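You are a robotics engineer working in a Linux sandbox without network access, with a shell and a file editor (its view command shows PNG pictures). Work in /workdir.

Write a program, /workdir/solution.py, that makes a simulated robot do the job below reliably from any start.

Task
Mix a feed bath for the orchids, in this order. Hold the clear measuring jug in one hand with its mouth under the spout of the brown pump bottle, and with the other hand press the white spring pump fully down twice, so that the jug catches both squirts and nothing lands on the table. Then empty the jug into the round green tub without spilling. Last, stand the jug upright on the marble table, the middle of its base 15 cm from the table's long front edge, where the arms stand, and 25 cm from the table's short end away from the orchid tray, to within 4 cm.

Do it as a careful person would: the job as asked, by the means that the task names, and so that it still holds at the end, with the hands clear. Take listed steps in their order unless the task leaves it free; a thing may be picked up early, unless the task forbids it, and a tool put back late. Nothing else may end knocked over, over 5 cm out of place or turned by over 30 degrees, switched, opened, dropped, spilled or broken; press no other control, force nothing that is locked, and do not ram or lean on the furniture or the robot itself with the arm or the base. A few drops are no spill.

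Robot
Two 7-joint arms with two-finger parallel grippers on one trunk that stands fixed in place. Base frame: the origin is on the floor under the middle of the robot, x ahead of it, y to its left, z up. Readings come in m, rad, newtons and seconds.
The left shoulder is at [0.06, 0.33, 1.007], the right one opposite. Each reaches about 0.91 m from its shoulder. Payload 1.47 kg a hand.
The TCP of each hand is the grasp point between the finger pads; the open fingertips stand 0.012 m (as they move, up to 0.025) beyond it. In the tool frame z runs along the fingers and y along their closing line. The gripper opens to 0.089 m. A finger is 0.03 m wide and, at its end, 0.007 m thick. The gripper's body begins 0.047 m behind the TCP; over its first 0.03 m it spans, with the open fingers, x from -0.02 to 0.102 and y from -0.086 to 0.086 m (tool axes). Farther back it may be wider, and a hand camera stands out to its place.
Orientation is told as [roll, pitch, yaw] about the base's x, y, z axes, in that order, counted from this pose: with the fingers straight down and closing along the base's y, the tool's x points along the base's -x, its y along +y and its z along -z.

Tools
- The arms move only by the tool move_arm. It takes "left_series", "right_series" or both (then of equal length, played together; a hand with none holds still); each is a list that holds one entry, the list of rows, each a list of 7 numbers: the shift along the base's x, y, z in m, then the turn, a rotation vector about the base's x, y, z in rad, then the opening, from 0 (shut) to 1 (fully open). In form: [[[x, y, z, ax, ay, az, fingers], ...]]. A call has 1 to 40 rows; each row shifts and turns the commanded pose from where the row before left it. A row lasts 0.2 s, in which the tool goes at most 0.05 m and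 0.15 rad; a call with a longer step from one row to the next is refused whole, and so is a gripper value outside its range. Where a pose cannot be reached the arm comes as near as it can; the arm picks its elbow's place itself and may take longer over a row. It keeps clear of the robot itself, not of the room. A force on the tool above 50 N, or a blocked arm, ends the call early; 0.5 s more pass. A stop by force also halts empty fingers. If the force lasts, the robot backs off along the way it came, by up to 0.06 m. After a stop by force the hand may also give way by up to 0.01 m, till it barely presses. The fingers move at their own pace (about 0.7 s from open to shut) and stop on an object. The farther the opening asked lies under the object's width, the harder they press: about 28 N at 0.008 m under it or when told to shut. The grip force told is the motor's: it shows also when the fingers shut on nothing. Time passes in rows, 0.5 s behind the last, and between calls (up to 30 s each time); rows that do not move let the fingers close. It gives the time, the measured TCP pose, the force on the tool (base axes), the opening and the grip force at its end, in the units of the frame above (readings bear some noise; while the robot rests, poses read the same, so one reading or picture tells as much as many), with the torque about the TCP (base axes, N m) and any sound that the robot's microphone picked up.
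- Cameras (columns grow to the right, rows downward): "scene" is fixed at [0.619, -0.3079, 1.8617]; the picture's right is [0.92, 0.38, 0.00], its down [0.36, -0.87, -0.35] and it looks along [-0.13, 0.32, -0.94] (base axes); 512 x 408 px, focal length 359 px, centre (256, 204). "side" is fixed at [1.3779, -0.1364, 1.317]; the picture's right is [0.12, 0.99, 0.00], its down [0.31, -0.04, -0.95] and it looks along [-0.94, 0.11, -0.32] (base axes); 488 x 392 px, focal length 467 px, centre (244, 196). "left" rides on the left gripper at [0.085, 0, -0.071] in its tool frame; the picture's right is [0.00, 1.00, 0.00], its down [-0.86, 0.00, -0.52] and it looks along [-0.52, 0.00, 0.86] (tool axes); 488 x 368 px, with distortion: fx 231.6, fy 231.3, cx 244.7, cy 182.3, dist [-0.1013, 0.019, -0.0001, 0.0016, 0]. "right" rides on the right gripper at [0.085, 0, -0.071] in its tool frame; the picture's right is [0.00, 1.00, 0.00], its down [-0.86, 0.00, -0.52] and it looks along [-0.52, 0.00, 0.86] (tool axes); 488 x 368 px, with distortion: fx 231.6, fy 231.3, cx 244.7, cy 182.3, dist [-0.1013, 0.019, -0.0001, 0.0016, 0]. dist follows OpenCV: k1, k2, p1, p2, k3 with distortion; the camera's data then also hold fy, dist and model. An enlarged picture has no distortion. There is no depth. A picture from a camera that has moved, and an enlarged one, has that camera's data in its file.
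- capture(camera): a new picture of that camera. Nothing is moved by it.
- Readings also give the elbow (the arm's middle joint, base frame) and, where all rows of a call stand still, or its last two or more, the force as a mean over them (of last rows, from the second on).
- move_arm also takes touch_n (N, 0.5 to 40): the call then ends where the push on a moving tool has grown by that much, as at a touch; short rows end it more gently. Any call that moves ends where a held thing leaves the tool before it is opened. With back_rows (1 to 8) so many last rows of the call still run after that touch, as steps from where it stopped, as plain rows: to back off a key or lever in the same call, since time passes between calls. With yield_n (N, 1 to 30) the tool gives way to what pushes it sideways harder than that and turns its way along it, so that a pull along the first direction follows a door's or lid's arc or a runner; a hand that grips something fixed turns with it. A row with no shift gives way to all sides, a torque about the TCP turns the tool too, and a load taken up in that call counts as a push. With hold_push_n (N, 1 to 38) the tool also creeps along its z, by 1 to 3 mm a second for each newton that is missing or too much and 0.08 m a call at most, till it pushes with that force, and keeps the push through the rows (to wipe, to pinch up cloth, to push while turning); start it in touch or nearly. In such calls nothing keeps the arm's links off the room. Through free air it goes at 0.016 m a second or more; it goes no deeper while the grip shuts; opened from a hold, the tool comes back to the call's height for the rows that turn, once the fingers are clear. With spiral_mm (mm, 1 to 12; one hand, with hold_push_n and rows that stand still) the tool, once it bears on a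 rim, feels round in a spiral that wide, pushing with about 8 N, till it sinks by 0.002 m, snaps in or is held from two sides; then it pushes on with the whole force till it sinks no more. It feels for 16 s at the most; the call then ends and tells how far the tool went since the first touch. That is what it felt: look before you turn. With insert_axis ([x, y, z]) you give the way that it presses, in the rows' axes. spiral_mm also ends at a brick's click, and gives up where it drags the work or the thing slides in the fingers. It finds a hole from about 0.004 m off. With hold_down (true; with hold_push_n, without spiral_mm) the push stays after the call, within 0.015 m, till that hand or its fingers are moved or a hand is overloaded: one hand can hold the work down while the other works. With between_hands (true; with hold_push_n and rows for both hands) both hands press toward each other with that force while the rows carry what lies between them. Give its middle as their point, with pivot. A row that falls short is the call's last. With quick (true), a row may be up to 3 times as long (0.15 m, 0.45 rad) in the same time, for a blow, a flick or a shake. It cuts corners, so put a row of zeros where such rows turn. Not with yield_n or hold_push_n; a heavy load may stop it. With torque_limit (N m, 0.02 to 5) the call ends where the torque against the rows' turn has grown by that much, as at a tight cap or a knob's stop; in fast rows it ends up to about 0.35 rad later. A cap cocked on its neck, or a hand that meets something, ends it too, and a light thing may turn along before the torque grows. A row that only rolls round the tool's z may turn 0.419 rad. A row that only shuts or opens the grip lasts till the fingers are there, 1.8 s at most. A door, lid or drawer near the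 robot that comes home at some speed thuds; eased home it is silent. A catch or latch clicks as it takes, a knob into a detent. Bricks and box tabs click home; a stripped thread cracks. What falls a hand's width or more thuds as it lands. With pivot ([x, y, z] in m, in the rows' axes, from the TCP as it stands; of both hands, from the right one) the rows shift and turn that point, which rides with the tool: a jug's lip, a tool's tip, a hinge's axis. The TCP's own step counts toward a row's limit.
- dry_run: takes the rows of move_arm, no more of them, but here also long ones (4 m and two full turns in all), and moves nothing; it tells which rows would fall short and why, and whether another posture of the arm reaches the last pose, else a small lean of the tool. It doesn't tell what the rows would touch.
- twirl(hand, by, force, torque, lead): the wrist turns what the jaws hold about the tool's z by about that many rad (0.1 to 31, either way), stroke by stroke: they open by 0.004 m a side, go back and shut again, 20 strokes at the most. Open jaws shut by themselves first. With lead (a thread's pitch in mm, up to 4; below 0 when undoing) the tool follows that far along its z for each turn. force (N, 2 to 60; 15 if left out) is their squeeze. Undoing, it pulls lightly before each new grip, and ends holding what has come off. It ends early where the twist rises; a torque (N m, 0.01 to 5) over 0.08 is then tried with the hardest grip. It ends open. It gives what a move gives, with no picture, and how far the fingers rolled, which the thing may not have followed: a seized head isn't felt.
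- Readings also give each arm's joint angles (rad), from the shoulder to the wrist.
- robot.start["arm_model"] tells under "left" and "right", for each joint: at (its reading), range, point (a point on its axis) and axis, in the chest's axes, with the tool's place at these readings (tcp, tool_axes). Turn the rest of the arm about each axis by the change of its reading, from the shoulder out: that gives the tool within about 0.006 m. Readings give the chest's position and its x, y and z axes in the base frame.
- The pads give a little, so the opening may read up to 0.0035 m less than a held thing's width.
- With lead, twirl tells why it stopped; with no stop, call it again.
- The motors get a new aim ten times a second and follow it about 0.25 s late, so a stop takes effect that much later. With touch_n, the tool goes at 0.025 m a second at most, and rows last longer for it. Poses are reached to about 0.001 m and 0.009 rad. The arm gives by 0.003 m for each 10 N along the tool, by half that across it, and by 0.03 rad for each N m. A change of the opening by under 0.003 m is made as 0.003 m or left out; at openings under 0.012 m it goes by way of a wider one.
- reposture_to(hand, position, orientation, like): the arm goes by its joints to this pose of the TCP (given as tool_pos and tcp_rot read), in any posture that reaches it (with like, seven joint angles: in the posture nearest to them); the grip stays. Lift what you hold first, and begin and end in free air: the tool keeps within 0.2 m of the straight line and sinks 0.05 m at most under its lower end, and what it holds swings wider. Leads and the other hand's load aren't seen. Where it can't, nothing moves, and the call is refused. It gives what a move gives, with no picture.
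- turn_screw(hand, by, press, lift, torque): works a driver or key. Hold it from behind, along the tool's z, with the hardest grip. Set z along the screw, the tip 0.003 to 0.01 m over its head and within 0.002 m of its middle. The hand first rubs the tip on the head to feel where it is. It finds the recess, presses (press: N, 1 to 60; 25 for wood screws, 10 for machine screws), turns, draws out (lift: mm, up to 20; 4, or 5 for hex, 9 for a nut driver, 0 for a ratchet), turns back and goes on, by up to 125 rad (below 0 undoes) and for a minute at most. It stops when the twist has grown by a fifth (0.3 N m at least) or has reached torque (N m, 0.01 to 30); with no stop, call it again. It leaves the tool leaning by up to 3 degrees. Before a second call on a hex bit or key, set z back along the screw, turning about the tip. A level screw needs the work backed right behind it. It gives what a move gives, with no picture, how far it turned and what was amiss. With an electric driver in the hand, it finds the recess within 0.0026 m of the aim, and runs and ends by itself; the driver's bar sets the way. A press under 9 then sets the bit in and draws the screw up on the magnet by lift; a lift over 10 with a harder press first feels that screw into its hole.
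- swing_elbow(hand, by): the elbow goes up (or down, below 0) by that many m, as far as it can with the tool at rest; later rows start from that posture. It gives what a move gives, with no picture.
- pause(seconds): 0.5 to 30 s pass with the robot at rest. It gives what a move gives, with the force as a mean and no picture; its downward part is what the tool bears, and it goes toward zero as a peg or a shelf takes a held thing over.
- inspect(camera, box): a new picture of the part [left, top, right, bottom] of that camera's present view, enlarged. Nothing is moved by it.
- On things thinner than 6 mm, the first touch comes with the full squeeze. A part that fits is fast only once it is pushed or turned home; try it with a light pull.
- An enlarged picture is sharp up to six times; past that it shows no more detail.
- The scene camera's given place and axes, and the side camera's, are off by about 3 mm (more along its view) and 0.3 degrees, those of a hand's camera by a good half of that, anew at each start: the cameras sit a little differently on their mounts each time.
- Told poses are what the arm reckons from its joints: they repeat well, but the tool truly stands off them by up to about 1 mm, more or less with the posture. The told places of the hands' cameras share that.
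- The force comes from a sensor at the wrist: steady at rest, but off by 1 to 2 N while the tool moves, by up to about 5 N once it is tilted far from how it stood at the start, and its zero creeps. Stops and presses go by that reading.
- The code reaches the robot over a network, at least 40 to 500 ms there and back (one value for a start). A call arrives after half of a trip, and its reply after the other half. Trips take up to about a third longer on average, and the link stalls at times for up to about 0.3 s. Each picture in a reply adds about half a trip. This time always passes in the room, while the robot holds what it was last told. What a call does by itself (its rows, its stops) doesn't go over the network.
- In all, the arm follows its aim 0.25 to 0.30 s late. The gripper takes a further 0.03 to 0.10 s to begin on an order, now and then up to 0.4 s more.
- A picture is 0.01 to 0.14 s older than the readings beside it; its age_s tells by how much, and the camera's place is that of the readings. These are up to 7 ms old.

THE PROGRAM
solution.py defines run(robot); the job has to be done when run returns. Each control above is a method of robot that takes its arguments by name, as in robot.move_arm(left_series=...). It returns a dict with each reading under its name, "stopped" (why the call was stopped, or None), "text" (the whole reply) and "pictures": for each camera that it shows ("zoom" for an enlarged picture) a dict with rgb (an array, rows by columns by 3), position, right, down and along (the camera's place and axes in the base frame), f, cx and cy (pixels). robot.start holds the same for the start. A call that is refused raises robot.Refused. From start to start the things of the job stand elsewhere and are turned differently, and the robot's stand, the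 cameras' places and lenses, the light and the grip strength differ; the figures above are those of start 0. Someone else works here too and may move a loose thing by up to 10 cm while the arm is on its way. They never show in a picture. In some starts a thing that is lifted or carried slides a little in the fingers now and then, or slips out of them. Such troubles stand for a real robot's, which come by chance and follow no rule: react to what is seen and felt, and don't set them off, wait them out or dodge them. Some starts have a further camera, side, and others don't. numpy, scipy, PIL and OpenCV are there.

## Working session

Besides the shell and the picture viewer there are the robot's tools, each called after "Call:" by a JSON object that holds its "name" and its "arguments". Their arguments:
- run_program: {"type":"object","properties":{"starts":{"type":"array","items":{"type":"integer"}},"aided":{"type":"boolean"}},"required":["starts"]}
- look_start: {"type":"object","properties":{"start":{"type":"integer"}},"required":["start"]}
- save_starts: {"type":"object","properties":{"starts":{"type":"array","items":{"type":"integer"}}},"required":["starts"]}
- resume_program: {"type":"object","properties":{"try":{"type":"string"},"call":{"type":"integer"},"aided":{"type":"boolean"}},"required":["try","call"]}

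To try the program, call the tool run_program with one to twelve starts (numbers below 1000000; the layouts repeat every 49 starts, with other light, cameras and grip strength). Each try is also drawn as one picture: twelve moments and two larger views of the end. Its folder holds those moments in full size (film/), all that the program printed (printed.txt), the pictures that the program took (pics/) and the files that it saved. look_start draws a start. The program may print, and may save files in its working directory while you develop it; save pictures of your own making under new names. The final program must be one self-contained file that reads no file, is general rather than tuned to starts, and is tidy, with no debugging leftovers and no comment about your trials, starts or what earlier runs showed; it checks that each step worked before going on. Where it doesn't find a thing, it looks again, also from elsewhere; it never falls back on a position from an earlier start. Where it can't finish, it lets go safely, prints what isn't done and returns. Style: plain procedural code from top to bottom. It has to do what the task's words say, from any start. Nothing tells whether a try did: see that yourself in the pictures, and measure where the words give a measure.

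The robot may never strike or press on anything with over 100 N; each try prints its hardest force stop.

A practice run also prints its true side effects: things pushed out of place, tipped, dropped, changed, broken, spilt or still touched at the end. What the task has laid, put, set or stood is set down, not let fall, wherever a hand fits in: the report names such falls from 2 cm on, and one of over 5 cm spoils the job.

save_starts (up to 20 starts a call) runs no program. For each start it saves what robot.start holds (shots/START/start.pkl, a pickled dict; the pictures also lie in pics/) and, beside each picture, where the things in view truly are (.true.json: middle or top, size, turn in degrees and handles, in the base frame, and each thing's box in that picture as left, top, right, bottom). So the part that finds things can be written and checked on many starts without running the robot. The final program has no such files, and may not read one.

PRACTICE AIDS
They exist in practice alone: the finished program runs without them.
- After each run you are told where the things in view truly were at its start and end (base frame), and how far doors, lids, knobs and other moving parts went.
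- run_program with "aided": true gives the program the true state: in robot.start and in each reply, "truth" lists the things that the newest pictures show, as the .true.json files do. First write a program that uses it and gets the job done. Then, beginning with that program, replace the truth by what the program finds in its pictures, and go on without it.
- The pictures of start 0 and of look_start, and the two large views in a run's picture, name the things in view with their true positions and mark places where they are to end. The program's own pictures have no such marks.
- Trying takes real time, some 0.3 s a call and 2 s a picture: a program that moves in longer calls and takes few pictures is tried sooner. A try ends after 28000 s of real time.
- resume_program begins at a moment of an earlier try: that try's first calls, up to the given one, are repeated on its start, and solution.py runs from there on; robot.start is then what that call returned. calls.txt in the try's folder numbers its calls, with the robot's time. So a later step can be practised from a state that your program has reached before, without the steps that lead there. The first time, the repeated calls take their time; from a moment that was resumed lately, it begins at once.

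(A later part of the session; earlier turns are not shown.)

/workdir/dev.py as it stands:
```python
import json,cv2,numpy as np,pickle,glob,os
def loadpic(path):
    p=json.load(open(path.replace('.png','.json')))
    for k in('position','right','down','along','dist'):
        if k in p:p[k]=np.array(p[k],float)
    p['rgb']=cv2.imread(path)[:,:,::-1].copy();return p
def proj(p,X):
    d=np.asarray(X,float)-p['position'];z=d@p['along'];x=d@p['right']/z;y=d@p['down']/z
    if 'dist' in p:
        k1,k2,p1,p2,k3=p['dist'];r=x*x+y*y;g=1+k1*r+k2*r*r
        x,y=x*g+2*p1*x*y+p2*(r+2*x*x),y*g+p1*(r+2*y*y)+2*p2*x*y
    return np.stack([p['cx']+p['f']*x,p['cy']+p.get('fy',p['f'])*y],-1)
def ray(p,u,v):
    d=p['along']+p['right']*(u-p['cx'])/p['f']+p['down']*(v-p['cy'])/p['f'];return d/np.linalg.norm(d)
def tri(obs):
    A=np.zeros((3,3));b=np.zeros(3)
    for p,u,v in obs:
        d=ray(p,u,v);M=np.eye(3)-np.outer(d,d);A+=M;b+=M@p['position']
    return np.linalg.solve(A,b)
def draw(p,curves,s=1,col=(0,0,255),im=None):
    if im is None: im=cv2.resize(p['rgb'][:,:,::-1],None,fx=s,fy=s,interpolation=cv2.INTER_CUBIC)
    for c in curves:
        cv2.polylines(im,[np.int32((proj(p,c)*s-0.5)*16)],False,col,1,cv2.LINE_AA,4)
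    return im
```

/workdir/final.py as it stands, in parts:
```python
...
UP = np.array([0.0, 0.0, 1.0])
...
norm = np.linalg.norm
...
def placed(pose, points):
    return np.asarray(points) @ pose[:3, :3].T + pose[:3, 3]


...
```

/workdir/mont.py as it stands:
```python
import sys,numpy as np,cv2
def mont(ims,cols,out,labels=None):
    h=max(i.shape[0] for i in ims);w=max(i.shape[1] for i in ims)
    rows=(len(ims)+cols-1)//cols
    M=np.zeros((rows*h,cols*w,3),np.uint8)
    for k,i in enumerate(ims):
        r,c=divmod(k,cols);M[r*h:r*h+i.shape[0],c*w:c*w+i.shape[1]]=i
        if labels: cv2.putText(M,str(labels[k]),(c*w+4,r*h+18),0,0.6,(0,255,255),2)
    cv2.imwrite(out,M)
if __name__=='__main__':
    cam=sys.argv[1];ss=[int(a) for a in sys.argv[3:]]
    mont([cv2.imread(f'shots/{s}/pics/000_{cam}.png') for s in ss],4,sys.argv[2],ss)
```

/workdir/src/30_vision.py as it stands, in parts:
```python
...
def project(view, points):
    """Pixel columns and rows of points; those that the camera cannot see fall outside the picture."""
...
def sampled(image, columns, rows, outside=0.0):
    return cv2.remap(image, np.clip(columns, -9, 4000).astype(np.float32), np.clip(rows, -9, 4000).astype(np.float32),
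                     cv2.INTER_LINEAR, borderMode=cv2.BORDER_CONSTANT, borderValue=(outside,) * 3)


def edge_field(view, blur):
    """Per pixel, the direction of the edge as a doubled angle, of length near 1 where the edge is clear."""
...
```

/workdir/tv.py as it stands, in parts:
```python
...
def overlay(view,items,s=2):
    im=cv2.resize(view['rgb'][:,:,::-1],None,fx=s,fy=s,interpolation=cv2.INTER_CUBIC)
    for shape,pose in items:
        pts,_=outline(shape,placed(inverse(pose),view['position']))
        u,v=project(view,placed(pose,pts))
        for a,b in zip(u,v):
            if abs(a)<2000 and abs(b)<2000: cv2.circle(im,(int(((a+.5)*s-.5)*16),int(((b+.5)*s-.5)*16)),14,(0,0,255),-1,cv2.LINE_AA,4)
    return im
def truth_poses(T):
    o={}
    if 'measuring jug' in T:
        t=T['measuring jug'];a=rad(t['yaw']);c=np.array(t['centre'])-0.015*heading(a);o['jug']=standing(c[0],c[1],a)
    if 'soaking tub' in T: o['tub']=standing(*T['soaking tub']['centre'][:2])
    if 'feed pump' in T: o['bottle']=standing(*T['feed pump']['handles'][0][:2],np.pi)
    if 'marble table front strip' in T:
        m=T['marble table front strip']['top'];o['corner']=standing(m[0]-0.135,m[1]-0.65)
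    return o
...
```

```bash
cd /workdir && cut -c1-250 runs/013_start34/log.txt
```

```text
[0 t=0] withdraw left
[0 t=0] withdraw right
[0 t=0] survey
[1 t=1.0]   move l [0.366, 0.1399, 1.2471] q [ 0.76 -0.22 -0.16  1.44 -0.04  1.92 -2.55] F [0.0, 0.0, 0.2] T [0.01, 0.0, 0.0] w 0.0887 0.1
[2 t=5.0]   repo l [0.3997, 0.2401, 1.2097] q [ 0.27 -0.86  0.04  2.3  -0.12  1.05  0.23] F [-0.3, -0.1, -0.4] T [0.01, -0.07, 0.03] w 0.0887 0.0
[3 t=6.0]   move r [0.3199, -0.2253, 1.2526] q [ 1.2  -0.54 -0.44  1.61 -0.25  2.02 -2.43] F [-0.2, -0.1, 0.2] T [0.01, -0.02, 0.0] w 0.0887 0.0
[4 t=9.8]   repo r [0.4004, -0.2705, 1.21] q [ 0.18 -0.88  0.03  2.31 -0.09  1.06  0.18] F [-0.3, -0.2, 0.2] T [0.03, -0.01, -0.01] w 0.0887 0.0
[7 t=10.9]   table [ 0.378 -0.564 -0.004  0.   ] m=0.41
[7 t=10.9]   find jug (0.444,-0.074,-73,z0,tilt0) err(1,-3,0) true z0 tilt0.0 m=0.68 [0.79, 0.58]
[7 t=10.9]   find tub (0.470,0.242,-0,z0,tilt0) err(4,-3,-0) true z0 tilt0.0 m=0.93 [0.95, 0.9]
[7 t=10.9]   find bottle (0.632,-0.104,180,z0,tilt0) err(2,-4,-0) true z0 tilt-0.0 m=0.70 [0.65, 0.74]
[7 t=10.9] handle_cost 0.8910056503323506
[7 t=10.9] plan_turn left -105 lean 4 [ 0.459 -0.124 -2.42   0.018]
[7 t=10.9] take left 0.036
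[8 t=18.1]   repo r [0.3797, -0.5002, 1.2398] q [-0.46 -0.61 -0.28  2.02  0.5   1.39 -1.13] F [0.3, -0.1, 0.0] T [0.03, 0.04, 0.0] w 0.0887 0.1
[9 t=20.8]   repo l [0.3819, -0.0753, 1.1] q [ 0.83  0.11  0.11  1.53 -0.06  1.46 -0.59] F [0.0, -0.1, 0.0] T [0.01, -0.01, 0.0] w 0.0887 0.1
[12 t=21.9]   again jug (0.443,-0.073,-73,z0,tilt0) err(0,-2,0) true z0 tilt0.0 m [0.75, 0.72] 
[13 t=25.3]   move l [0.3806, -0.0765, 0.9912] q [ 0.81  0.12  0.12  1.84 -0.07  1.15 -0.57] F [0.3, 0.2, 0.1] T [-0.04, 0.05, 0.0] w 0.0355 0.0
[16 t=26.4]   again jug (0.442,-0.073,-73,z0,tilt0) err(-0,-2,0) true z0 tilt0.0 m [0.72, 0.68] 
[17 t=28.2]   move l [0.3826, -0.0751, 0.9564] q [ 0.81  0.14  0.12  1.91 -0.08  1.05 -0.58] F [0.3, -0.5, 0.3] T [0.05, 0.04, 0.01] w 0.0355 0.0
[20 t=29.4]   again jug (0.442,-0.073,-72,z0,tilt0) err(-1,-2,1) true z0 tilt0.0 m [0.74, 0.62] 
[21 t=30.9]   move l [0.3819, -0.0762, 0.956] q [ 0.81  0.14  0.12  1.91 -0.08  1.06 -0.55] F [0.2, -0.2, 0.1] T [0.02, 0.03, 0.0] w 0.0355 0.0
[22 t=32.0]   force left [0.26, -0.18, 0.05]
[23 t=34.3]   move l [0.384, -0.0759, 0.9248] q [ 0.92  0.18  0.    1.96 -0.07  0.97 -0.56] F [0.3, -0.3, 0.4] T [0.04, 0.04, 0.0] w 0.0355 0.1
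[24 t=35.5]   move l [0.3841, -0.0759, 0.9249] q [ 0.92  0.18  0.    1.96 -0.07  0.97 -0.56] F [0.2, -0.4, 0.1] T [0.05, 0.01, 0.01] w 0.0276 0.1
[25 t=37.2]   move l [0.3849, -0.0764, 0.911] q [ 0.91  0.2   0.01  1.97 -0.07  0.94 -0.56] F [0.2, 0.1, -0.1] T [-0.02, 0.02, 0.01] w 0.0276 0.0
[26 t=38.6]   move l [0.385, -0.0763, 0.911] q [ 0.91  0.2   0.01  1.97 -0.07  0.94 -0.55] F [0.4, 0.1, 0.2] T [0.03, -0.02, 0.07] w 0.0047 27.1
[27 t=40.3]   move l [0.384, -0.0767, 0.9292] q [ 0.91  0.18  0.01  1.94 -0.06  0.99 -0.57] F [0.0, -0.1, -4.4] T [0.01, 0.21, 0.0] w 0.0047 27.5
[28 t=41.4]   force left [-0.08, 0.02, -4.45]
[31 t=42.5]   hold jug (0.436,-0.074,-73,z16,tilt1) err(-3,-2,2) true z15 tilt1.0 m [0.72, 0.57] slide [0.5 1.4 0.4] [-1.1  0.5 -1.3] 
[31 t=42.5] carry [ 0.459 -0.124 -2.42   0.018]
[32 t=48.4]   move l [0.4345, -0.0726, 0.9285] q [ 0.72  0.26  0.1   1.85 -0.    0.98 -1.86] F [-0.1, 0.0, -3.7] T [0.2, 0.07, 0.0] w 0.0047 27.0
[35 t=49.5]   hold jug (0.459,-0.121,-141,z16,tilt1) err(-1,1,0) true z16 tilt1.0 m [0.7, 0.57] slide [2.6 1.3 1.6] [-0.4  0.6 -2.6] 
[35 t=49.5] carry [ 0.459 -0.124 -2.42   0.018]
[36 t=51.2]   move l [0.4335, -0.0726, 0.9293] q [ 0.72  0.25  0.1   1.86 -0.01  0.97 -1.86] F [-0.2, -0.1, -4.5] T [0.21, 0.06, 0.0] w 0.0047 26.7
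[36 t=51.2] stand_jug
[37 t=54.2]   move l [0.4343, -0.0724, 0.9114] q [ 0.72  0.27  0.1   1.88 -0.01  0.92 -1.86] F [0.3, 0.0, -2.4] T [0.05, 0.06, 0.01] w 0.0047 26.8 stopped in row 12 (left hand): the force on the tool changed by as much as was asked; the commanded pos
[38 t=55.7]   move l [0.4342, -0.0724, 0.9113] q [ 0.72  0.27  0.1   1.88 -0.01  0.93 -1.86] F [0.1, -0.4, -0.3] T [0.04, 0.02, 0.01] w 0.03 0.2
[38 t=55.7] withdraw left
[39 t=57.7]   move l [0.4313, -0.0681, 0.9919] q [ 0.71  0.19  0.12  1.76 -0.    1.14 -1.86] F [0.0, -0.2, -0.3] T [0.02, -0.01, -0.01] w 0.03 0.1
[40 t=59.4]   move l [0.4319, -0.0674, 1.0991] q [ 0.7   0.19  0.13  1.44 -0.01  1.44 -1.86] F [0.0, -0.2, -0.3] T [0.03, -0.01, 0.0] w 0.03 0.1
[40 t=59.4] withdraw left
[40 t=59.4] withdraw right
[40 t=59.4] survey
[41 t=61.1]   move l [0.4317, -0.0678, 1.0992] q [ 0.7   0.19  0.13  1.44 -0.01  1.44 -1.86] F [-0.1, -0.3, -0.3] T [0.04, -0.02, 0.0] w 0.0887 0.1
[42 t=64.2]   repo l [0.3996, 0.2397, 1.2103] q [ 0.27 -0.86  0.04  2.3  -0.11  1.05  0.23] F [0.0, -0.1, -0.5] T [0.02, -0.03, 0.04] w 0.0887 0.0
[43 t=65.3]   move r [0.3801, -0.5001, 1.2399] q [-0.46 -0.61 -0.28  2.02  0.5   1.39 -1.13] F [-0.1, -0.1, 0.2] T [0.01, 0.02, -0.01] w 0.0887 0.0
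[44 t=67.6]   repo r [0.4001, -0.2698, 1.2103] q [ 0.19 -0.88  0.03  2.31 -0.09  1.06  0.18] F [-0.1, -0.2, 0.2] T [0.03, 0.03, 0.0] w 0.0887 0.2
[47 t=68.7]   table [ 0.38  -0.564  0.     0.   ] m=0.44
[47 t=68.7]   find jug (0.461,-0.124,-143,z0,tilt0) err(2,-2,-1) true z0 tilt0.0 m=0.68 [0.74, 0.63]
[47 t=68.7]   find tub (0.470,0.243,-0,z-0,tilt0) err(4,-2,-0) true z0 tilt0.0 m=0.92 [0.96, 0.88]
[47 t=68.7]   find bottle (0.632,-0.104,179,z0,tilt0) err(2,-4,-1) true z0 tilt-0.0 m=0.70 [0.64, 0.75]
[47 t=68.7] handle_cost 0.013112015563515647
[47 t=68.7] take left 0.027
[48 t=74.0]   repo r [0.3799, -0.5007, 1.2403] q [-0.47 -0.61 -0.28  2.01  0.5   1.39 -1.13] F [0.0, -0.2, 0.3] T [0.03, 0.05, 0.0] w 0.0887 0.2
[49 t=76.5]   repo l [0.3339, -0.1215, 1.1299] q [ 0.99 -0.31  0.03  2.6  -0.04 -0.4   0.04] F [-0.2, -0.3, -0.1] T [0.0, 0.03, 0.09] w 0.0887 0.0
[52 t=77.6]   again jug (0.459,-0.121,-140,z0,tilt0) err(-0,0,2) true z0 tilt0.0 m [0.58, 0.63] 
[53 t=81.6]   move l [0.3324, -0.1245, 0.9134] q [ 0.88  0.26  0.38  2.6   0.55 -0.83 -0.33] F [0.0, 0.0, -0.1] T [-0.02, 0.03, 0.06] w 0.0268 0.0
[56 t=82.7]   again jug (0.459,-0.123,-142,z0,tilt0) err(1,-1,0) true z0 tilt0.0 m [0.72, 0.62] 
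[57 t=84.7]   move l [0.3531, -0.145, 0.8951] q [ 0.9   0.37  0.29  2.52  0.44 -0.83 -0.3 ] F [0.3, 0.0, -0.3] T [-0.03, 0.04, 0.0] w 0.0268 0.1
[60 t=85.8]   again jug (0.459,-0.123,-142,z0,tilt0) err(0,-1,0) true z0 tilt0.0 m [0.72, 0.58] 
[61 t=87.2]   move l [0.3516, -0.1456, 0.8967] q [ 0.9   0.36  0.3   2.52  0.44 -0.83 -0.3 ] F [0.1, 0.1, -0.2] T [-0.04, 0.02, 0.02] w 0.0268 0.1
[62 t=88.4]   force left [0.04, -0.11, -0.28]
[63 t=90.7]   move l [0.3703, -0.1666, 0.8804] q [ 0.9   0.47  0.27  2.41  0.42 -0.82 -0.32] F [0.3, -0.2, -0.3] T [-0.03, 0.03, 0.03] w 0.0268 0.0
[64 t=92.0]   move l [0.3693, -0.167, 0.8807] q [ 0.91  0.47  0.27  2.41  0.42 -0.82 -0.32] F [0.0, -0.1, -0.1] T [-0.01, 0.03, 0.04] w 0.0188 0.1
[65 t=93.6]   move l [0.3769, -0.1755, 0.8727] q [ 0.9   0.52  0.27  2.36  0.41 -0.84 -0.32] F [-1.4, 0.2, -0.5] T [-0.05, -0.01, 0.16] w 0.0188 0.1
[66 t=94.9]   move l [0.378, -0.1753, 0.8729] q [ 0.9   0.52  0.27  2.36  0.4  -0.84 -0.32] F [0.4, 0.2, 0.2] T [-0.14, 0.1, 0.04] w 0.0101 28.4
[67 t=96.5]   move l [0.3767, -0.1761, 0.8918] q [ 0.91  0.44  0.27  2.37  0.44 -0.76 -0.35] F [0.2, -0.4, -4.6] T [-0.23, 0.34, 0.05] w 0.0101 28.4
[68 t=97.6]   force left [0.18, -0.05, -4.34]
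[71 t=98.8]   hold jug (0.465,-0.127,-142,z18,tilt2) err(6,-3,-1) true z17 tilt1.0 m [0.68, 0.55] slide [-0.4 -4.5  3.9] [ 1.6  1.8 -0.3] 
[71 t=98.8] hold_under_spout
[72 t=100.4]   move r [0.3802, -0.5002, 1.2401] q [-0.46 -0.61 -0.28  2.01  0.5   1.39 -1.13] F [-0.2, 0.1, 0.2] T [-0.01, 0.03, -0.04] w 0.0887 0.1
[73 t=103.1]   repo r [0.544, -0.1488, 1.1527] q [ 0.36 -0.23 -0.02  1.93  0.07  0.96 -0.15] F [-0.2, 0.1, 0.3] T [0.0, 0.01, -0.02] w 0.0887 0.0
[76 t=104.2]   again bottle (0.633,-0.101,-180,z0,tilt0) err(3,-1,0) true z0 tilt-0.0 m [0.0, 0.86] 
[76 t=104.2]   hold jug (0.464,-0.129,-142,z16,tilt2) err(6,-5,-1) true z17 tilt1.0 m [0.7, 0.65] slide [-0.3 -5.2  3.9] [2.5 0.6 0.3] 
[76 t=104.2] carry [ 0.519 -0.106 -2.505  0.014]
[77 t=106.8]   move l [0.4357, -0.1555, 0.887] q [ 0.71  0.48  0.26  2.34  0.15 -0.74 -0.26] F [0.0, -0.7, -4.0] T [-0.17, 0.33, 0.1] w 0.0101 27.9
[80 t=107.9]   again bottle (0.633,-0.101,-180,z0,tilt0) err(3,-1,0) true z0 tilt-0.0 m [0.12, 0.85] 
[80 t=107.9]   hold jug (0.525,-0.112,-143,z12,tilt3) err(6,-7,-1) true z13 tilt1.0 m [0.69, 0.62] slide [-0.3 -5.4  3.8] [2.8 0.2 0.2] 
[80 t=107.9] press_pump
[81 t=111.5]   move r [0.5443, -0.1492, 1.1526] q [ 0.36 -0.23 -0.02  1.93  0.07  0.96 -0.15] F [-0.2, 0.1, 0.2] T [-0.01, 0.0, -0.02] w 0.0 20.4
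[82 t=113.3]   move r [0.6331, -0.0998, 1.0629] q [ 0.37  0.12 -0.    1.81  0.08  0.73 -0.14] F [0.0, 0.1, 0.0] T [0.0, 0.02, -0.01] w 0.0 20.6
[83 t=114.9]   move r [0.6334, -0.1006, 1.0249] q [ 0.37  0.14 -0.    1.89  0.07  0.62 -0.15] F [-0.1, 0.0, 0.5] T [0.0, 0.03, -0.02] w 0.0 20.2
[84 t=116.0]   force right [-0.11, 0.01, 0.51]
[85 t=119.3]   move r [0.6337, -0.1007, 1.011] q [ 0.37  0.15  0.    1.92  0.08  0.58 -0.15] F [0.0, 0.1, 2.7] T [-0.02, 0.04, -0.02] w 0.0 21.9 stopped in row 13 (right hand): the force on the tool changed by as much as was asked; the commanded pose
[86 t=121.5]   move r [0.6329, -0.101, 0.9998] q [ 0.37  0.15  0.    1.96  0.08  0.52 -0.16] F [-0.9, 0.7, 18.7] T [0.04, 0.04, -0.02] w 0.0 22.3
[87 t=122.6]   force right [-0.85, 0.77, 18.85]
[88 t=124.9]   move r [0.6328, -0.101, 0.9997] q [ 0.37  0.15  0.    1.96  0.08  0.51 -0.16] F [-2.6, 0.1, 23.3] T [0.0, 0.09, -0.02] w 0.0 22.2
[89 t=126.0]   force right [-2.62, 0.11, 23.23]
[90 t=128.2]   move r [0.636, -0.0998, 1.0308] q [ 0.37  0.14  0.    1.87  0.07  0.64 -0.14] F [0.1, 0.2, 0.5] T [-0.02, 0.04, -0.02] w 0.0 20.0
[91 t=130.3]   move r [0.6001, -0.1178, 1.0997] q [ 0.36 -0.02  0.    1.86  0.07  0.81 -0.14] F [-0.1, 0.1, 0.5] T [-0.01, 0.05, -0.02] w 0.0 19.9
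[92 t=132.9]   pause [-0.1, -0.19, -4.27] [-0.01, 0.16, 0.34]
[92 t=132.9] hold_under_spout
[93 t=134.8]   move r [0.5995, -0.118, 1.0997] q [ 0.36 -0.02  0.    1.86  0.07  0.81 -0.14] F [-0.1, 0.3, 0.3] T [-0.04, 0.03, -0.03] w 0.0887 0.0
[94 t=135.8]   repo r [0.544, -0.1462, 1.1529] q [ 0.35 -0.22 -0.01  1.93  0.08  0.95 -0.16] F [-0.2, 0.3, 0.5] T [-0.04, 0.02, -0.04] w 0.0887 0.0
[97 t=136.9]   again bottle (0.633,-0.101,180,z0,tilt0) err(3,-1,-0) true z0 tilt-0.0 m [0.12, 0.84] 
[97 t=136.9]   hold jug (0.525,-0.112,-143,z12,tilt3) err(6,-7,-1) true z13 tilt1.0 m [0.69, 0.61] slide [-0.5 -5.5  3.9] [2.8 0.3 0.4] 
[97 t=136.9] press_pump
[98 t=139.2]   move r [0.5445, -0.1459, 1.1526] q [ 0.35 -0.22 -0.01  1.93  0.08  0.96 -0.16] F [0.0, 0.1, 0.6] T [-0.03, 0.06, -0.02] w 0.0 22.9
[99 t=141.2]   move r [0.6339, -0.1001, 1.0633] q [ 0.36  0.12  0.02  1.8   0.06  0.73 -0.14] F [0.0, 0.1, 0.5] T [-0.02, 0.04, -0.02] w 0.0 22.7
[100 t=142.9]   move r [0.6338, -0.1004, 1.024] q [ 0.36  0.14  0.02  1.89  0.06  0.62 -0.13] F [0.0, 0.1, 0.3] T [0.0, 0.03, -0.02] w 0.0 21.8
[101 t=144.0]   force right [-0.03, -0.01, 0.35]
[102 t=147.2]   move r [0.6339, -0.1001, 1.0109] q [ 0.35  0.16  0.02  1.91  0.06  0.59 -0.13] F [-0.2, 0.2, 2.6] T [-0.02, 0.02, -0.03] w 0.0 22.3 stopped in row 13 (right hand): the force on the tool changed by as much as was asked; the commanded p
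[103 t=149.4]   move r [0.6333, -0.1005, 0.9999] q [ 0.35  0.16  0.02  1.96  0.06  0.52 -0.14] F [-1.0, -0.7, 19.9] T [-0.04, 0.08, -0.02] w 0.0 22.1
[104 t=150.5]   force right [-0.95, -0.75, 19.91]
[105 t=152.8]   move r [0.6333, -0.1005, 0.9998] q [ 0.35  0.16  0.02  1.96  0.07  0.51 -0.14] F [-2.6, -1.4, 24.4] T [-0.07, 0.15, -0.01] w 0.0 22.2
[106 t=153.9]   force right [-2.69, -1.42, 24.37]
[107 t=156.1]   move r [0.636, -0.0992, 1.0299] q [ 0.35  0.15  0.02  1.87  0.06  0.64 -0.13] F [0.0, 0.2, 0.4] T [-0.01, 0.05, -0.03] w 0.0 23.2
[108 t=158.2]   move r [0.6005, -0.1171, 1.1008] q [ 0.34 -0.02  0.02  1.86  0.08  0.81 -0.15] F [-0.1, 0.0, 0.1] T [0.01, 0.01, -0.03] w 0.0 22.7
[109 t=160.8]   pause [-0.16, -0.21, -4.38] [-0.05, 0.02, 0.04]
[109 t=160.8] empty_jug
[110 t=162.4]   move r [0.6008, -0.117, 1.1004] q [ 0.34 -0.02  0.02  1.86  0.08  0.81 -0.15] F [0.1, 0.0, -0.1] T [0.01, 0.02, -0.02] w 0.0887 0.1
[111 t=164.8]   repo r [0.3601, -0.2998, 1.2698] q [-0.56 -0.7  -0.12  2.17  1.06  1.78 -1.57] F [-0.1, 0.3, 0.4] T [-0.03, 0.07, -0.06] w 0.0887 0.1
[115 t=165.9]   hold jug (0.519,-0.103,-143,z15,tilt2) err(1,3,-1) true z13 tilt1.0 m [0.62, 0.57] slide [-0.6 -1.5  0.4] [-1.3  1.1  0.7] 
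[115 t=165.9]   again tub (0.469,0.247,0,z0,tilt0) err(3,2,0) true z0 tilt0.0 m [0.0, 0.9, 0.95] 
[116 t=165.9]   dry every row is in reach
[116 t=165.9] carry [ 0.513  0.066 -1.335  0.02 ]
[117 t=174.3]   move l [0.5254, -0.0313, 0.8926] q [ 0.96  0.83  0.18  1.57  1.71 -1.15 -0.92] F [-0.3, 0.3, -4.4] T [-0.42, -0.09, -0.05] w 0.0101 28.0
[121 t=175.4]   hold jug (0.525,0.066,-77,z16,tilt4) err(12,1,-1) true z19 tilt1.0 m [0.72, 0.34] slide [-1.2 -6.2  4.2] [ 3.6 -0.5 -0.5] 
[121 t=175.4]   again tub (0.469,0.248,0,z-0,tilt0) err(3,3,0) true z0 tilt0.0 m [0.04, 0.53, 0.91] 
[121 t=175.4] tilt -1.3354067034717771 0 40 0.06
[122 t=180.4]   move l [0.5107, 0.0362, 1.0239] q [ 0.87  0.16  0.16  2.29  1.32 -0.86 -0.03] F [0.0, 0.1, -4.7] T [-0.22, -0.06, 0.0] w 0.0101 28.2
[126 t=181.6]   hold jug (0.525,0.054,-76,z110,tilt39) err(18,-47,-0) true z64 tilt39.0 m [0.67, 0.33] slide [-0.9 -3.7  1.5] [ 2.2  0.7 -0.9] 
[126 t=181.6]   again tub (0.469,0.243,0,z-0,tilt0) err(3,-2,0) true z0 tilt0.0 m [0.05, 0.12, 0.56] 
[126 t=181.6] tilt -1.3354067034717771 40 105.0 0.025
[127 t=190.1]   move l [0.4892, 0.1159, 1.0724] q [ 0.75 -0.14  0.02  2.78  0.62 -0.96  0.98] F [0.2, 0.1, -4.2] T [-0.06, -0.04, 0.0] w 0.0101 28.5
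[128 t=197.6]   move l [0.4661, 0.2146, 1.0798] q [ 0.56 -0.03 -0.28  2.98  0.   -1.49  1.75] F [0.1, -0.1, -2.3] T [0.01, -0.03, 0.03] w 0.0101 27.4
[129 t=201.2]   pause [0.0, -0.17, -2.31] [0.04, 0.46, 0.18]
[129 t=201.2] tilt -1.3354067034717771 105.0 0 0.07
[130 t=209.8]   move l [0.5254, -0.035, 0.8935] q [ 0.96  0.83  0.18  1.56  1.7  -1.15 -0.92] F [-0.1, -0.1, -2.0] T [-0.12, -0.07, 0.01] w 0.0101 28.3
[131 t=211.3]   repo r [0.3795, -0.4998, 1.2402] q [-0.47 -0.61 -0.28  2.01  0.5   1.4  -1.13] F [-0.2, 0.0, 0.1] T [0.01, -0.01, -0.05] w 0.0887 0.1
[134 t=212.4]   hold jug (0.518,0.064,-78,z18,tilt1) err(4,2,-2) true z20 tilt1.0 m [0.68, 0.4] slide [-0.5 -3.3  3.2] [ 0.1  1.1 -1.4] 
[134 t=212.4] carry [ 0.53  -0.314 -2.86   0.018]
[135 t=220.3]   move l [0.4341, -0.3312, 0.8912] q [ 0.59  0.86  0.57  1.72 -0.01 -0.34 -0.55] F [-0.1, -0.4, -2.0] T [-0.06, 0.12, 0.07] w 0.0101 27.8
[138 t=221.4]   hold jug (0.534,-0.319,-165,z18,tilt2) err(4,-4,-2) true z18 tilt1.0 m [0.68, 0.55] slide [ 0.6 -3.2  2.1] [ 1.4  1.3 -1. ] 
[138 t=221.4] carry [ 0.53  -0.314 -2.86   0.018]
[139 t=223.1]   move l [0.4344, -0.3308, 0.8916] q [ 0.56  0.87  0.6   1.72 -0.03 -0.35 -0.55] F [0.4, -0.3, -1.4] T [0.01, 0.18, 0.0] w 0.0101 27.8
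[139 t=223.1] stand_jug
[140 t=226.4]   move l [0.4339, -0.3316, 0.8715] q [ 0.58  0.92  0.58  1.71 -0.05 -0.38 -0.56] F [-0.2, -0.1, 0.3] T [0.02, 0.11, 0.05] w 0.0101 28.1 stopped in row 14 (left hand): the force on the tool changed by as much as was asked; the commanded 
[141 t=227.7]   move l [0.435, -0.3312, 0.8714] q [ 0.56  0.92  0.6   1.71 -0.06 -0.38 -0.56] F [-0.2, 0.0, -0.1] T [-0.02, 0.01, 0.06] w 0.0213 0.0
[141 t=227.7] withdraw left
[142 t=229.7]   move l [0.4129, -0.2652, 0.9111] q [ 0.37  0.7   0.7   2.04 -0.1  -0.44 -0.49] F [0.2, -0.3, -0.2] T [-0.01, 0.04, 0.01] w 0.0213 0.0
[143 t=233.2]   move l [0.4147, -0.2637, 1.1289] q [ 0.67  0.25  0.48  1.99  0.4  -0.36 -0.45] F [0.0, -0.1, -0.4] T [-0.05, 0.02, 0.04] w 0.0213 0.1
[143 t=233.2] withdraw left
[143 t=233.2] withdraw right
[143 t=233.2] survey
[144 t=234.8]   move l [0.4147, -0.2637, 1.1288] q [ 0.67  0.25  0.48  1.99  0.4  -0.36 -0.45] F [-0.1, 0.2, -0.5] T [-0.08, 0.01, 0.04] w 0.0887 0.0
[145 t=238.1]   repo l [0.4, 0.2397, 1.2105] q [ 0.27 -0.86  0.04  2.3  -0.11  1.05  0.23] F [0.4, -0.2, -0.5] T [0.01, 0.02, 0.03] w 0.0887 0.0
[146 t=239.1]   move r [0.3796, -0.4996, 1.2399] q [-0.47 -0.61 -0.28  2.01  0.5   1.39 -1.13] F [0.0, 0.2, 0.0] T [-0.01, 0.02, -0.06] w 0.0887 0.0
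[147 t=241.4]   repo r [0.4, -0.2701, 1.2096] q [ 0.19 -0.89  0.03  2.32 -0.09  1.06  0.19] F [0.2, 0.0, 0.3] T [0.01, 0.06, -0.03] w 0.0887 0.1
[150 t=242.6]   table [ 0.382 -0.564  0.     0.   ] m=0.42
[150 t=242.6]   find jug (0.533,-0.317,-164,z0,tilt0) err(1,-2,1) true z0 tilt0.0 m=0.70 [0.63, 0.67]
[150 t=242.6]   find tub (0.470,0.241,-0,z0,tilt0) err(4,-4,-0) true z0 tilt0.0 m=0.93 [0.95, 0.91]
[150 t=242.6]   find bottle (0.632,-0.104,-179,z0,tilt0) err(2,-4,1) true z0 tilt-0.0 m=0.70 [0.67, 0.74]
```

View /workdir/runs/013_start34/film.png

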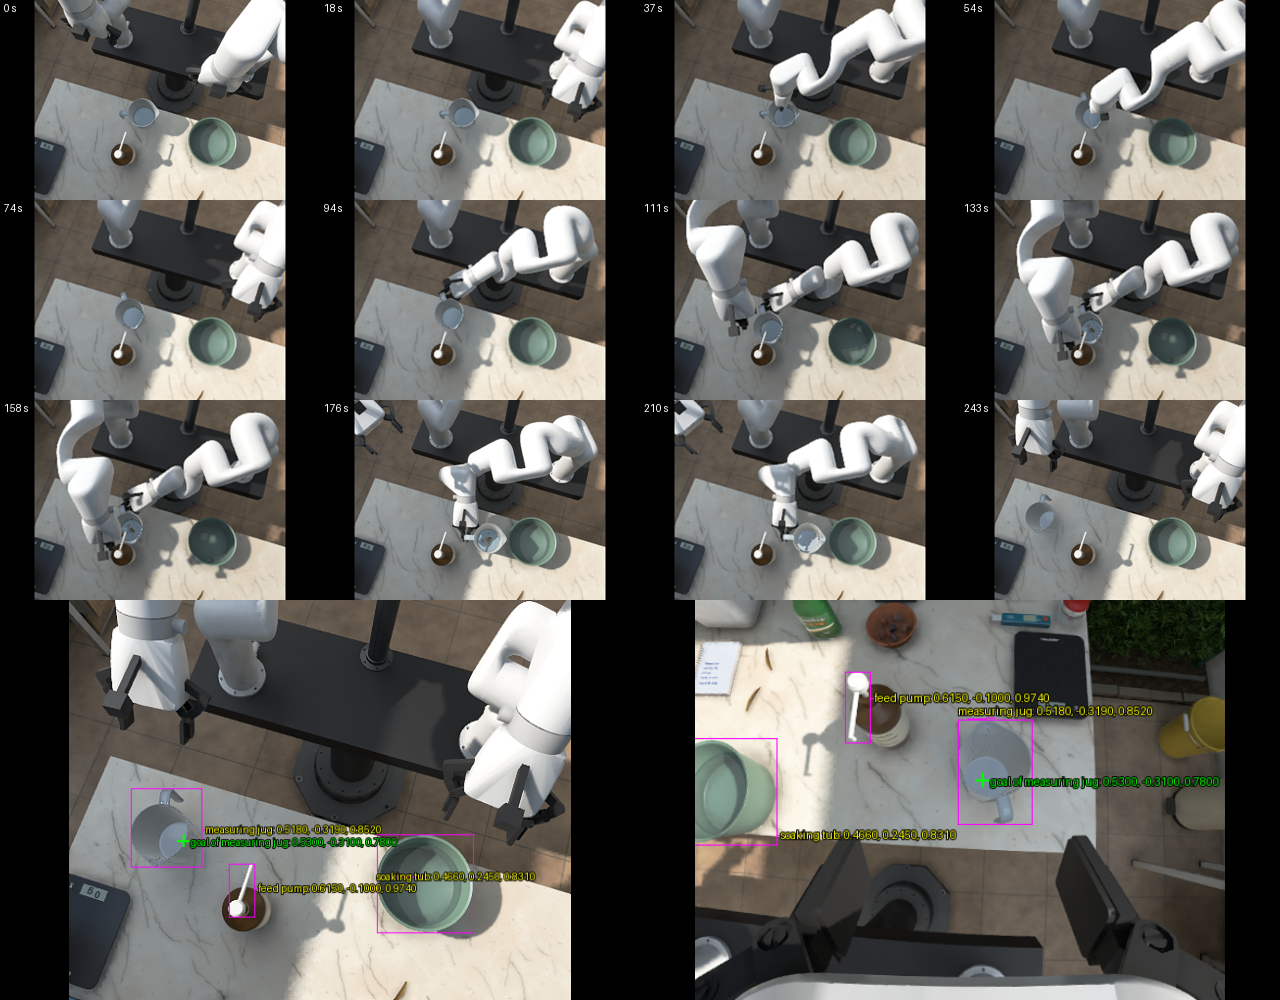

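```bash
cd /workdir && grep -v " move \| repo \|withdraw\|force" runs/013_start0/log.txt | cut -c1-200 | head -90; grep -B4 "fell short" runs/013_start0/log.txt | cut -c1-330 | head -30
```

```text
[0 t=0] survey
[7 t=10.6]   table [ 0.475 -0.604 -0.004  0.   ] m=1.00
[7 t=10.6]   find jug (0.727,-0.023,179,z-0,tilt0) err(-2,-2,-0) true z0 tilt0.0 m=0.59 [0.66, 0.52]
[7 t=10.6]   find tub (0.624,0.270,-0,z0,tilt0) err(-4,-4,-0) true z0 tilt0.0 m=0.85 [0.87, 0.82]
[7 t=10.6]   find bottle (0.727,-0.150,-176,z0,tilt0) err(-3,-0,4) true z0 tilt-0.0 m=0.60 [0.52, 0.69]
[7 t=10.6] handle_cost 1.3843670119766245
[7 t=10.6] plan_turn right -50 lean 24 [ 0.648 -0.045 -2.488  0.018]
[7 t=10.6] take right 0.036
[12 t=20.8]   again jug (0.728,-0.022,179,z-0,tilt0) err(-1,-0,0) true z0 tilt0.0 m [0.81, 0.57] 
[16 t=24.3]   again jug (0.726,-0.020,179,z-0,tilt0) err(-3,1,-0) true z0 tilt0.0 m [0.57, 0.45] 
[20 t=27.0]   again jug (0.728,-0.023,178,z-0,tilt0) err(-1,-2,-1) true z0 tilt0.0 m [0.42, 0.38] 
[31 t=39.5]   hold jug (0.742,-0.039,178,z6,tilt9) err(12,-19,-2) true z17 tilt1.0 m [0.55, 0.32] slide [-1.8  1.4 22.1] [6.6 6.1 0.7] UPDATED
[31 t=39.5] carry [ 0.648 -0.045 -2.488  0.018]
[35 t=46.4]   hold jug (0.640,-0.050,-142,z23,tilt3) err(-0,-10,-2) true z21 tilt8.0 m [0.47, 0.58] slide [-2.1  1.7 15.9] [6.3 2.5 0.6] 
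[35 t=46.4] carry [ 0.648 -0.045 -2.488  0.018]
[36 t=47.9] stand_jug
[40 t=56.7] survey
[47 t=65.1]   table [ 0.475 -0.604 -0.004  0.   ] m=1.00
[47 t=65.1]   find jug (0.630,-0.044,-134,z0,tilt0) err(-2,-1,1) true z0 tilt0.0 m=0.64 [0.64, 0.63]
[47 t=65.1]   find tub (0.624,0.270,0,z-0,tilt0) err(-4,-4,0) true z0 tilt0.0 m=0.85 [0.89, 0.8]
[47 t=65.1]   find bottle (0.727,-0.150,-175,z0,tilt0) err(-3,0,5) true z0 tilt-0.0 m=0.58 [0.46, 0.69]
[47 t=65.1] handle_cost 0.0
[47 t=65.1] take left 0.027
[52 t=73.6]   again jug (0.631,-0.043,-134,z0,tilt0) err(-1,-1,1) true z0 tilt0.0 m [0.61, 0.51] 
[56 t=78.5]   again jug (0.631,-0.045,-135,z0,tilt0) err(-1,-2,-0) true z0 tilt0.0 m [0.74, 0.52] 
[60 t=81.2]   again jug (0.632,-0.044,-135,z0,tilt0) err(0,-1,-0) true z0 tilt0.0 m [0.77, 0.48] 
[71 t=93.5]   hold jug (0.640,-0.050,-136,z16,tilt2) err(7,-6,-1) true z19 tilt1.0 m [0.69, 0.36] slide [ 0.  -6.1  4.2] [ 2.5  0.7 -0.4] 
[71 t=93.5] hold_under_spout
[76 t=98.1]   again bottle (0.729,-0.152,179,z-0,tilt0) err(-1,-2,-1) true z0 tilt-0.0 m [0.42, 0.82] 
[76 t=98.1]   hold jug (0.633,-0.045,-134,z19,tilt1) err(1,-1,1) true z19 tilt1.0 m [0.67, 0.7] slide [-1.9 -3.7  0.9] [-0.   1.1  0.7] 
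[76 t=98.1] carry [ 0.615 -0.146 -2.629  0.014]
[80 t=103.4]   again bottle (0.728,-0.151,-180,z0,tilt0) err(-2,-1,0) true z0 tilt-0.0 m [0.14, 0.82] 
[80 t=103.4]   hold jug (0.617,-0.151,-150,z16,tilt2) err(1,-3,0) true z14 tilt1.0 m [0.65, 0.67] slide [-1.6 -4.4 -0.7] [1.6 0.2 1.2] 
[80 t=103.4] press_pump
[92 t=126.7]   pause [-1.87, 0.6, -3.97] [0.08, 0.39, -0.24]
[92 t=126.7] hold_under_spout
[97 t=131.3]   again bottle (0.728,-0.151,-180,z0,tilt0) err(-2,-1,0) true z0 tilt-0.0 m [0.14, 0.82] 
[97 t=131.3]   hold jug (0.618,-0.151,-150,z15,tilt2) err(3,-3,0) true z13 tilt1.0 m [0.64, 0.66] slide [-1.2 -4.7 -0. ] [1.7 0.4 1.2] 
[97 t=131.3] press_pump
[109 t=154.9]   pause [-2.03, 0.58, -4.09] [0.47, 0.11, 0.32]
[109 t=154.9] empty_jug
[115 t=159.8]   hold jug (0.622,-0.160,-151,z11,tilt5) err(7,-12,-1) true z13 tilt1.0 m [0.7, 0.19] slide [-0.1 -6.8  3. ] [ 4.5 -0.3 -0.4] 
[115 t=159.8]   again tub (0.624,0.269,0,z-0,tilt0) err(-4,-5,0) true z0 tilt0.0 m [0.04, 0.77, 0.84] 
[116 t=159.8]   dry every row is in reach
[116 t=159.8] carry [ 0.636  0.084 -1.504  0.02 ]
[121 t=169.8]   hold jug (0.654,0.083,-86,z16,tilt5) err(15,-0,-0) true z21 tilt0.0 m [0.71, 0.32] slide [ 0.2 -8.1  4. ] [ 4.7 -1.  -0.2] 
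[121 t=169.8]   again tub (0.624,0.267,0,z-0,tilt0) err(-4,-7,0) true z0 tilt0.0 m [0.1, 0.5, 0.54] 
[121 t=169.8] tilt -1.503669867256133 0 40 0.06
[126 t=175.9]   hold jug (0.651,0.067,-84,z108,tilt40) err(16,-51,1) true z65 tilt39.0 m [0.72, 0.15] slide [ 0.6 -6.2  2.5] [ 3.6  0.  -0.9] 
[126 t=175.9]   find tub (0.624,0.267,0,z0,tilt0) err(-4,-7,0) true z0 tilt0.0 m=0.26 [0.02, 0.14, 0.38]
[126 t=175.9] SETBACK in has_moved the tub is no longer to be seen where it was
[126 t=175.9] SETBACK in empty_jug the tub is no longer to be seen where it was
[126 t=175.9] carry [ 0.637  0.067 -1.804  0.018]
[127 t=182.1] stand_jug
[131 t=191.0] survey
[138 t=200.1]   table [ 0.475 -0.604 -0.004  0.   ] m=1.00
[138 t=200.1]   find jug (0.638,0.067,-104,z0,tilt0) err(-2,-2,1) true z0 tilt0.0 m=0.67 [0.7, 0.64]
[138 t=200.1]   find tub (0.625,0.274,0,z0,tilt0) err(-3,0,0) true z0 tilt0.0 m=0.71 [0.86, 0.49]
[138 t=200.1]   find bottle (0.727,-0.150,-175,z0,tilt0) err(-3,-0,5) true z0 tilt-0.0 m=0.63 [0.59, 0.68]
[138 t=200.1] handle_cost 0.10829044154075419
[138 t=200.1] take left 0.027
[143 t=208.6]   again jug (0.640,0.065,-105,z0,tilt0) err(-0,-3,-0) true z0 tilt0.0 m [0.57, 0.48] 
[147 t=213.4]   again jug (0.639,0.066,-105,z0,tilt0) err(-1,-2,0) true z0 tilt0.0 m [0.77, 0.44] 
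[151 t=216.1]   again jug (0.639,0.066,-105,z0,tilt0) err(-1,-3,0) true z0 tilt0.0 m [0.75, 0.38] 
[162 t=228.7]   hold jug (0.652,0.067,-107,z16,tilt3) err(11,1,-1) true z17 tilt1.0 m [0.73, 0.16] slide [ 1.5 -3.7  5.9] [ 3.   1.8 -1.9] 
[162 t=228.7] empty_jug
[168 t=232.8]   hold jug (0.654,0.059,-108,z13,tilt4) err(13,-5,-2) true z17 tilt1.0 m [0.75, 0.31] slide [ 0.1 -4.4  4.7] [ 4.4 -1.1 -2.6] 
[168 t=232.8]   again tub (0.623,0.273,-0,z0,tilt0) err(-5,-1,-0) true z0 tilt0.0 m [0.01, 0.62, 0.75] 
[169 t=232.8]   dry every row is in reach
[169 t=232.8] carry [ 0.637  0.088 -1.496  0.02 ]
[174 t=237.0]   hold jug (0.654,0.089,-88,z15,tilt5) err(15,1,-1) true z20 tilt1.0 m [0.76, 0.31] slide [ 1.3 -5.1  6. ] [ 4.1 -0.4 -2.4] 
[174 t=237.0]   again tub (0.625,0.269,-0,z0,tilt0) err(-3,-5,-0) true z0 tilt0.0 m [0.1, 0.5, 0.57] 
[174 t=237.0] tilt -1.496482347244395 0 40 0.06
[179 t=243.0]   hold jug (0.653,0.068,-85,z108,tilt40) err(16,-51,2) true z65 tilt39.0 m [0.72, 0.14] slide [ 0.9 -3.6  3.7] [ 3.5 -0.  -2.6] 
[179 t=243.0]   find tub (0.625,0.267,0,z0,tilt0) err(-3,-7,0) true z0 tilt0.0 m=0.27 [0.03, 0.16, 0.38]
[179 t=243.0] SETBACK in has_moved the tub is no longer to be seen where it was
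[179 t=243.0] SETBACK in empty_jug the tub is no longer to be seen where it was
[179 t=243.0] carry [ 0.639  0.069 -1.797  0.018]
[180 t=249.0] stand_jug
[184 t=257.9] survey
[191 t=266.6]   table [ 0.478 -0.604  0.     0.   ] m=1.00
[191 t=266.6]   find jug (0.640,0.070,-105,z-0,tilt0) err(-1,-2,1) true z0 tilt0.0 m=0.67 [0.7, 0.65]
[191 t=266.6]   find tub (0.626,0.275,-0,z0,tilt0) err(-2,1,-0) true z0 tilt0.0 m=0.69 [0.86, 0.46]
[191 t=266.6]   find bottle (0.727,-0.150,-175,z0,tilt0) err(-3,0,5) true z0 tilt-0.0 m=0.62 [0.56, 0.69]
[191 t=266.6] handle_cost 0.07890299695693005
[191 t=266.6] take left 0.027
[196 t=275.5]   again jug (0.639,0.069,-105,z-0,tilt0) err(-2,-2,1) true z0 tilt0.0 m [0.61, 0.49] 
[200 t=280.3]   again jug (0.640,0.069,-106,z-0,tilt0) err(-1,-2,0) true z0 tilt0.0 m [0.79, 0.44] 
[204 t=283.0]   again jug (0.641,0.070,-107,z0,tilt0) err(-0,-2,-1) true z0 tilt0.0 m [0.79, 0.37] 
[215 t=295.3]   hold jug (0.654,0.069,-107,z16,tilt3) err(11,1,-1) true z18 tilt1.0 m [0.71, 0.21] slide [ 1.1 -7.7  6.1] [2.7 1.7 0.2] 
[285 t=378.6] SETBACK in has_moved the tub is no longer to be seen where it was
[285 t=378.6] SETBACK in empty_jug the tub is no longer to be seen where it was
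[285 t=378.6] carry [ 0.656  0.075 -1.711  0.018]
[286 t=383.1]   move l [0.6532, -0.0176, 0.9935] q [ 0.75  1.14  0.33  0.44  1.98 -1.22 -1.91] F [-0.3, 0.8, -3.6] T [-0.46, -0.07, -0.11] w 0.0099 28.0 left hand out of reach, approached as far as the arm can: row 12 (row 12: the arm is stretched; short by 0.004 m and 0.017 rad)
[286 t=383.1] SETBACK in carry the left hand did not get through: it fell short
[286 t=383.1] carry [ 0.657  0.075 -1.713  0.018]
[287 t=384.5]   move l [0.6526, -0.0173, 0.9917] q [ 0.76  1.16  0.34  0.41  1.97 -1.23 -1.93] F [-0.9, 0.4, -4.0] T [-0.43, -0.12, -0.07] w 0.0099 28.0 left hand out of reach, approached as far as the arm can: row 2 (row 2: the arm is stretched; short by 0.005 m and 0.035 rad)
[287 t=384.5] SETBACK in carry the left hand did not get through: it fell short
[287 t=384.5] carry [ 0.656  0.076 -1.714  0.018]
[288 t=385.8]   move l [0.6511, -0.0171, 0.989] q [ 0.76  1.17  0.36  0.41  1.93 -1.24 -1.93] F [-0.9, 0.5, -4.0] T [-0.43, -0.11, -0.08] w 0.0099 27.6 left hand out of reach, approached as far as the arm can: row 2 (row 2: the arm is stretched; short by 0.005 m and 0.035 rad)
[288 t=385.8] SETBACK in carry the left hand did not get through: it fell short
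```

```bash
cd /workdir && cat > lk.py <<'E'
exec(open('tv.py').read())
def load(f):
    d=pickle.load(open(f,'rb'))
    for v in d['views']: v['rgb']=cv2.imdecode(v['rgb'],1)
    d['T']=truth_poses(d['truth']); d['f']=f
    return d
def looks(pat): return [load(f) for f in sorted(glob.glob(f'runs/{pat}/looks/*.pkl'))]
E
cat > c1.py <<'E'
exec(open('lk.py').read())
L=[d for d in looks('013*') if d['n']<200]
S=[]
for d in L:
    t=d['truth'].get('measuring jug')
    if d['holder'] or not t or t['tilt']>0.5: continue
    for c,v in zip(d['cams'],d['views']):
        dist=norm(np.array(v['position'])-d['T']['jug'][:3,3]-0.1*UP)
        if dist<0.36: S.append((v,d['T']['jug'],d['f'],c,dist))
print(len(S))
rs=np.arange(0.050,0.066,0.0005);zs=np.arange(0.135,0.153,0.0005)
def ringmap(v,P,rs,zs,a0=-2.3,a1=2.3):
    a=np.linspace(a0,a1,80);E=edge_field(v,0.6)
    R,Z=np.meshgrid(rs,zs);pts=np.stack([R.reshape(-1,1)*np.cos(a),R.reshape(-1,1)*np.sin(a),Z.reshape(-1,1)+0*a],-1)
    u,w=project(v,placed(P,pts));du,dv=np.gradient(u,axis=1),np.gradient(w,axis=1);l=du*du+dv*dv
    e=sampled(E,u,w);return (e[...,0]*(dv*dv-du*du)/l-e[...,1]*2*du*dv/l).mean(1).reshape(R.shape)
ims=[];tot=0;names=[]
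for v,P,f,c,dist in S:
    m=ringmap(v,P,rs,zs);tot=tot+m
    ims.append(cv2.resize(cv2.applyColorMap(np.clip(m[::-1]*300,0,255).astype(np.uint8),cv2.COLORMAP_JET),None,fx=5,fy=5,interpolation=0));names.append(f.split('/')[1][9:]+c[0]+f'{dist:.2f}')
tot/=len(S)
ims.append(cv2.resize(cv2.applyColorMap(np.clip(tot[::-1]*300,0,255).astype(np.uint8),cv2.COLORMAP_JET),None,fx=5,fy=5,interpolation=0));names.append('all')
for im in ims:
    cv2.circle(im,(int((0.059-0.05)/0.0005*5+2),int((0.1525-0.145)/0.0005*5+2)),3,(0,0,0),-1)
mont(ims,8,'v/z.png',names)
i,j=np.unravel_index(tot.argmax(),tot.shape);print(zs[i],rs[j],tot.max())
E
python c1.py; grep -n "F \[-[12]\.[0-9], " runs/013_start0/log.txt | head -5 | cut -c1-200; sed -n '/t=93.5\] hold_under/,/t=126.7/p' runs/013_start0/log.txt | grep " l \|pause" | cut -c1-200
```

```text
19
0.14450000000000002 0.05900000000000001 0.7234775342273373
15:[8 t=17.5]   repo l [0.3798, 0.4703, 1.2402] q [-0.43 -0.68 -0.24  2.07  0.48  1.35 -1.05] F [-1.1, 0.8, 0.4] T [-0.08, -0.09, -0.03] w 0.0888 0.0
38:[38 t=52.9]   move r [0.5942, -0.0322, 0.9241] q [ 0.09  0.41  0.35  1.74  0.32  0.86 -1.1 ] F [-1.8, 0.3, 0.5] T [-0.02, -0.04, -0.02] w 0.0301 0.8
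56:[49 t=72.5]   repo l [0.504, -0.0604, 1.1299] q [ 0.71 -0.09  0.01  2.39 -0.   -0.41  0.  ] F [-2.0, 0.8, 0.4] T [-0.01, -0.05, 0.09] w 0.0888 0.0
58:[53 t=77.4]   move l [0.5053, -0.0593, 0.9128] q [ 0.69  0.35  0.02  2.44 -0.02 -0.7  -0.06] F [-1.6, 0.9, 0.3] T [-0.05, -0.1, 0.06] w 0.0269 0.1
60:[57 t=80.1]   move l [0.527, -0.0798, 0.8955] q [ 0.66  0.46  0.03  2.32 -0.09 -0.69 -0.04] F [-1.7, 0.8, 0.2] T [-0.05, -0.11, 0.07] w 0.0269 0.0
[77 t=102.3]   move l [0.5259, -0.1851, 0.8869] q [ 0.54  0.66  0.2   1.98 -0.45 -0.54  0.05] F [-1.9, 0.7, -3.9] T [-0.19, 0.21, 0.18] w 0.0099 28.2
[92 t=126.7]   pause [-1.87, 0.6, -3.97] [0.08, 0.39, -0.24]
```

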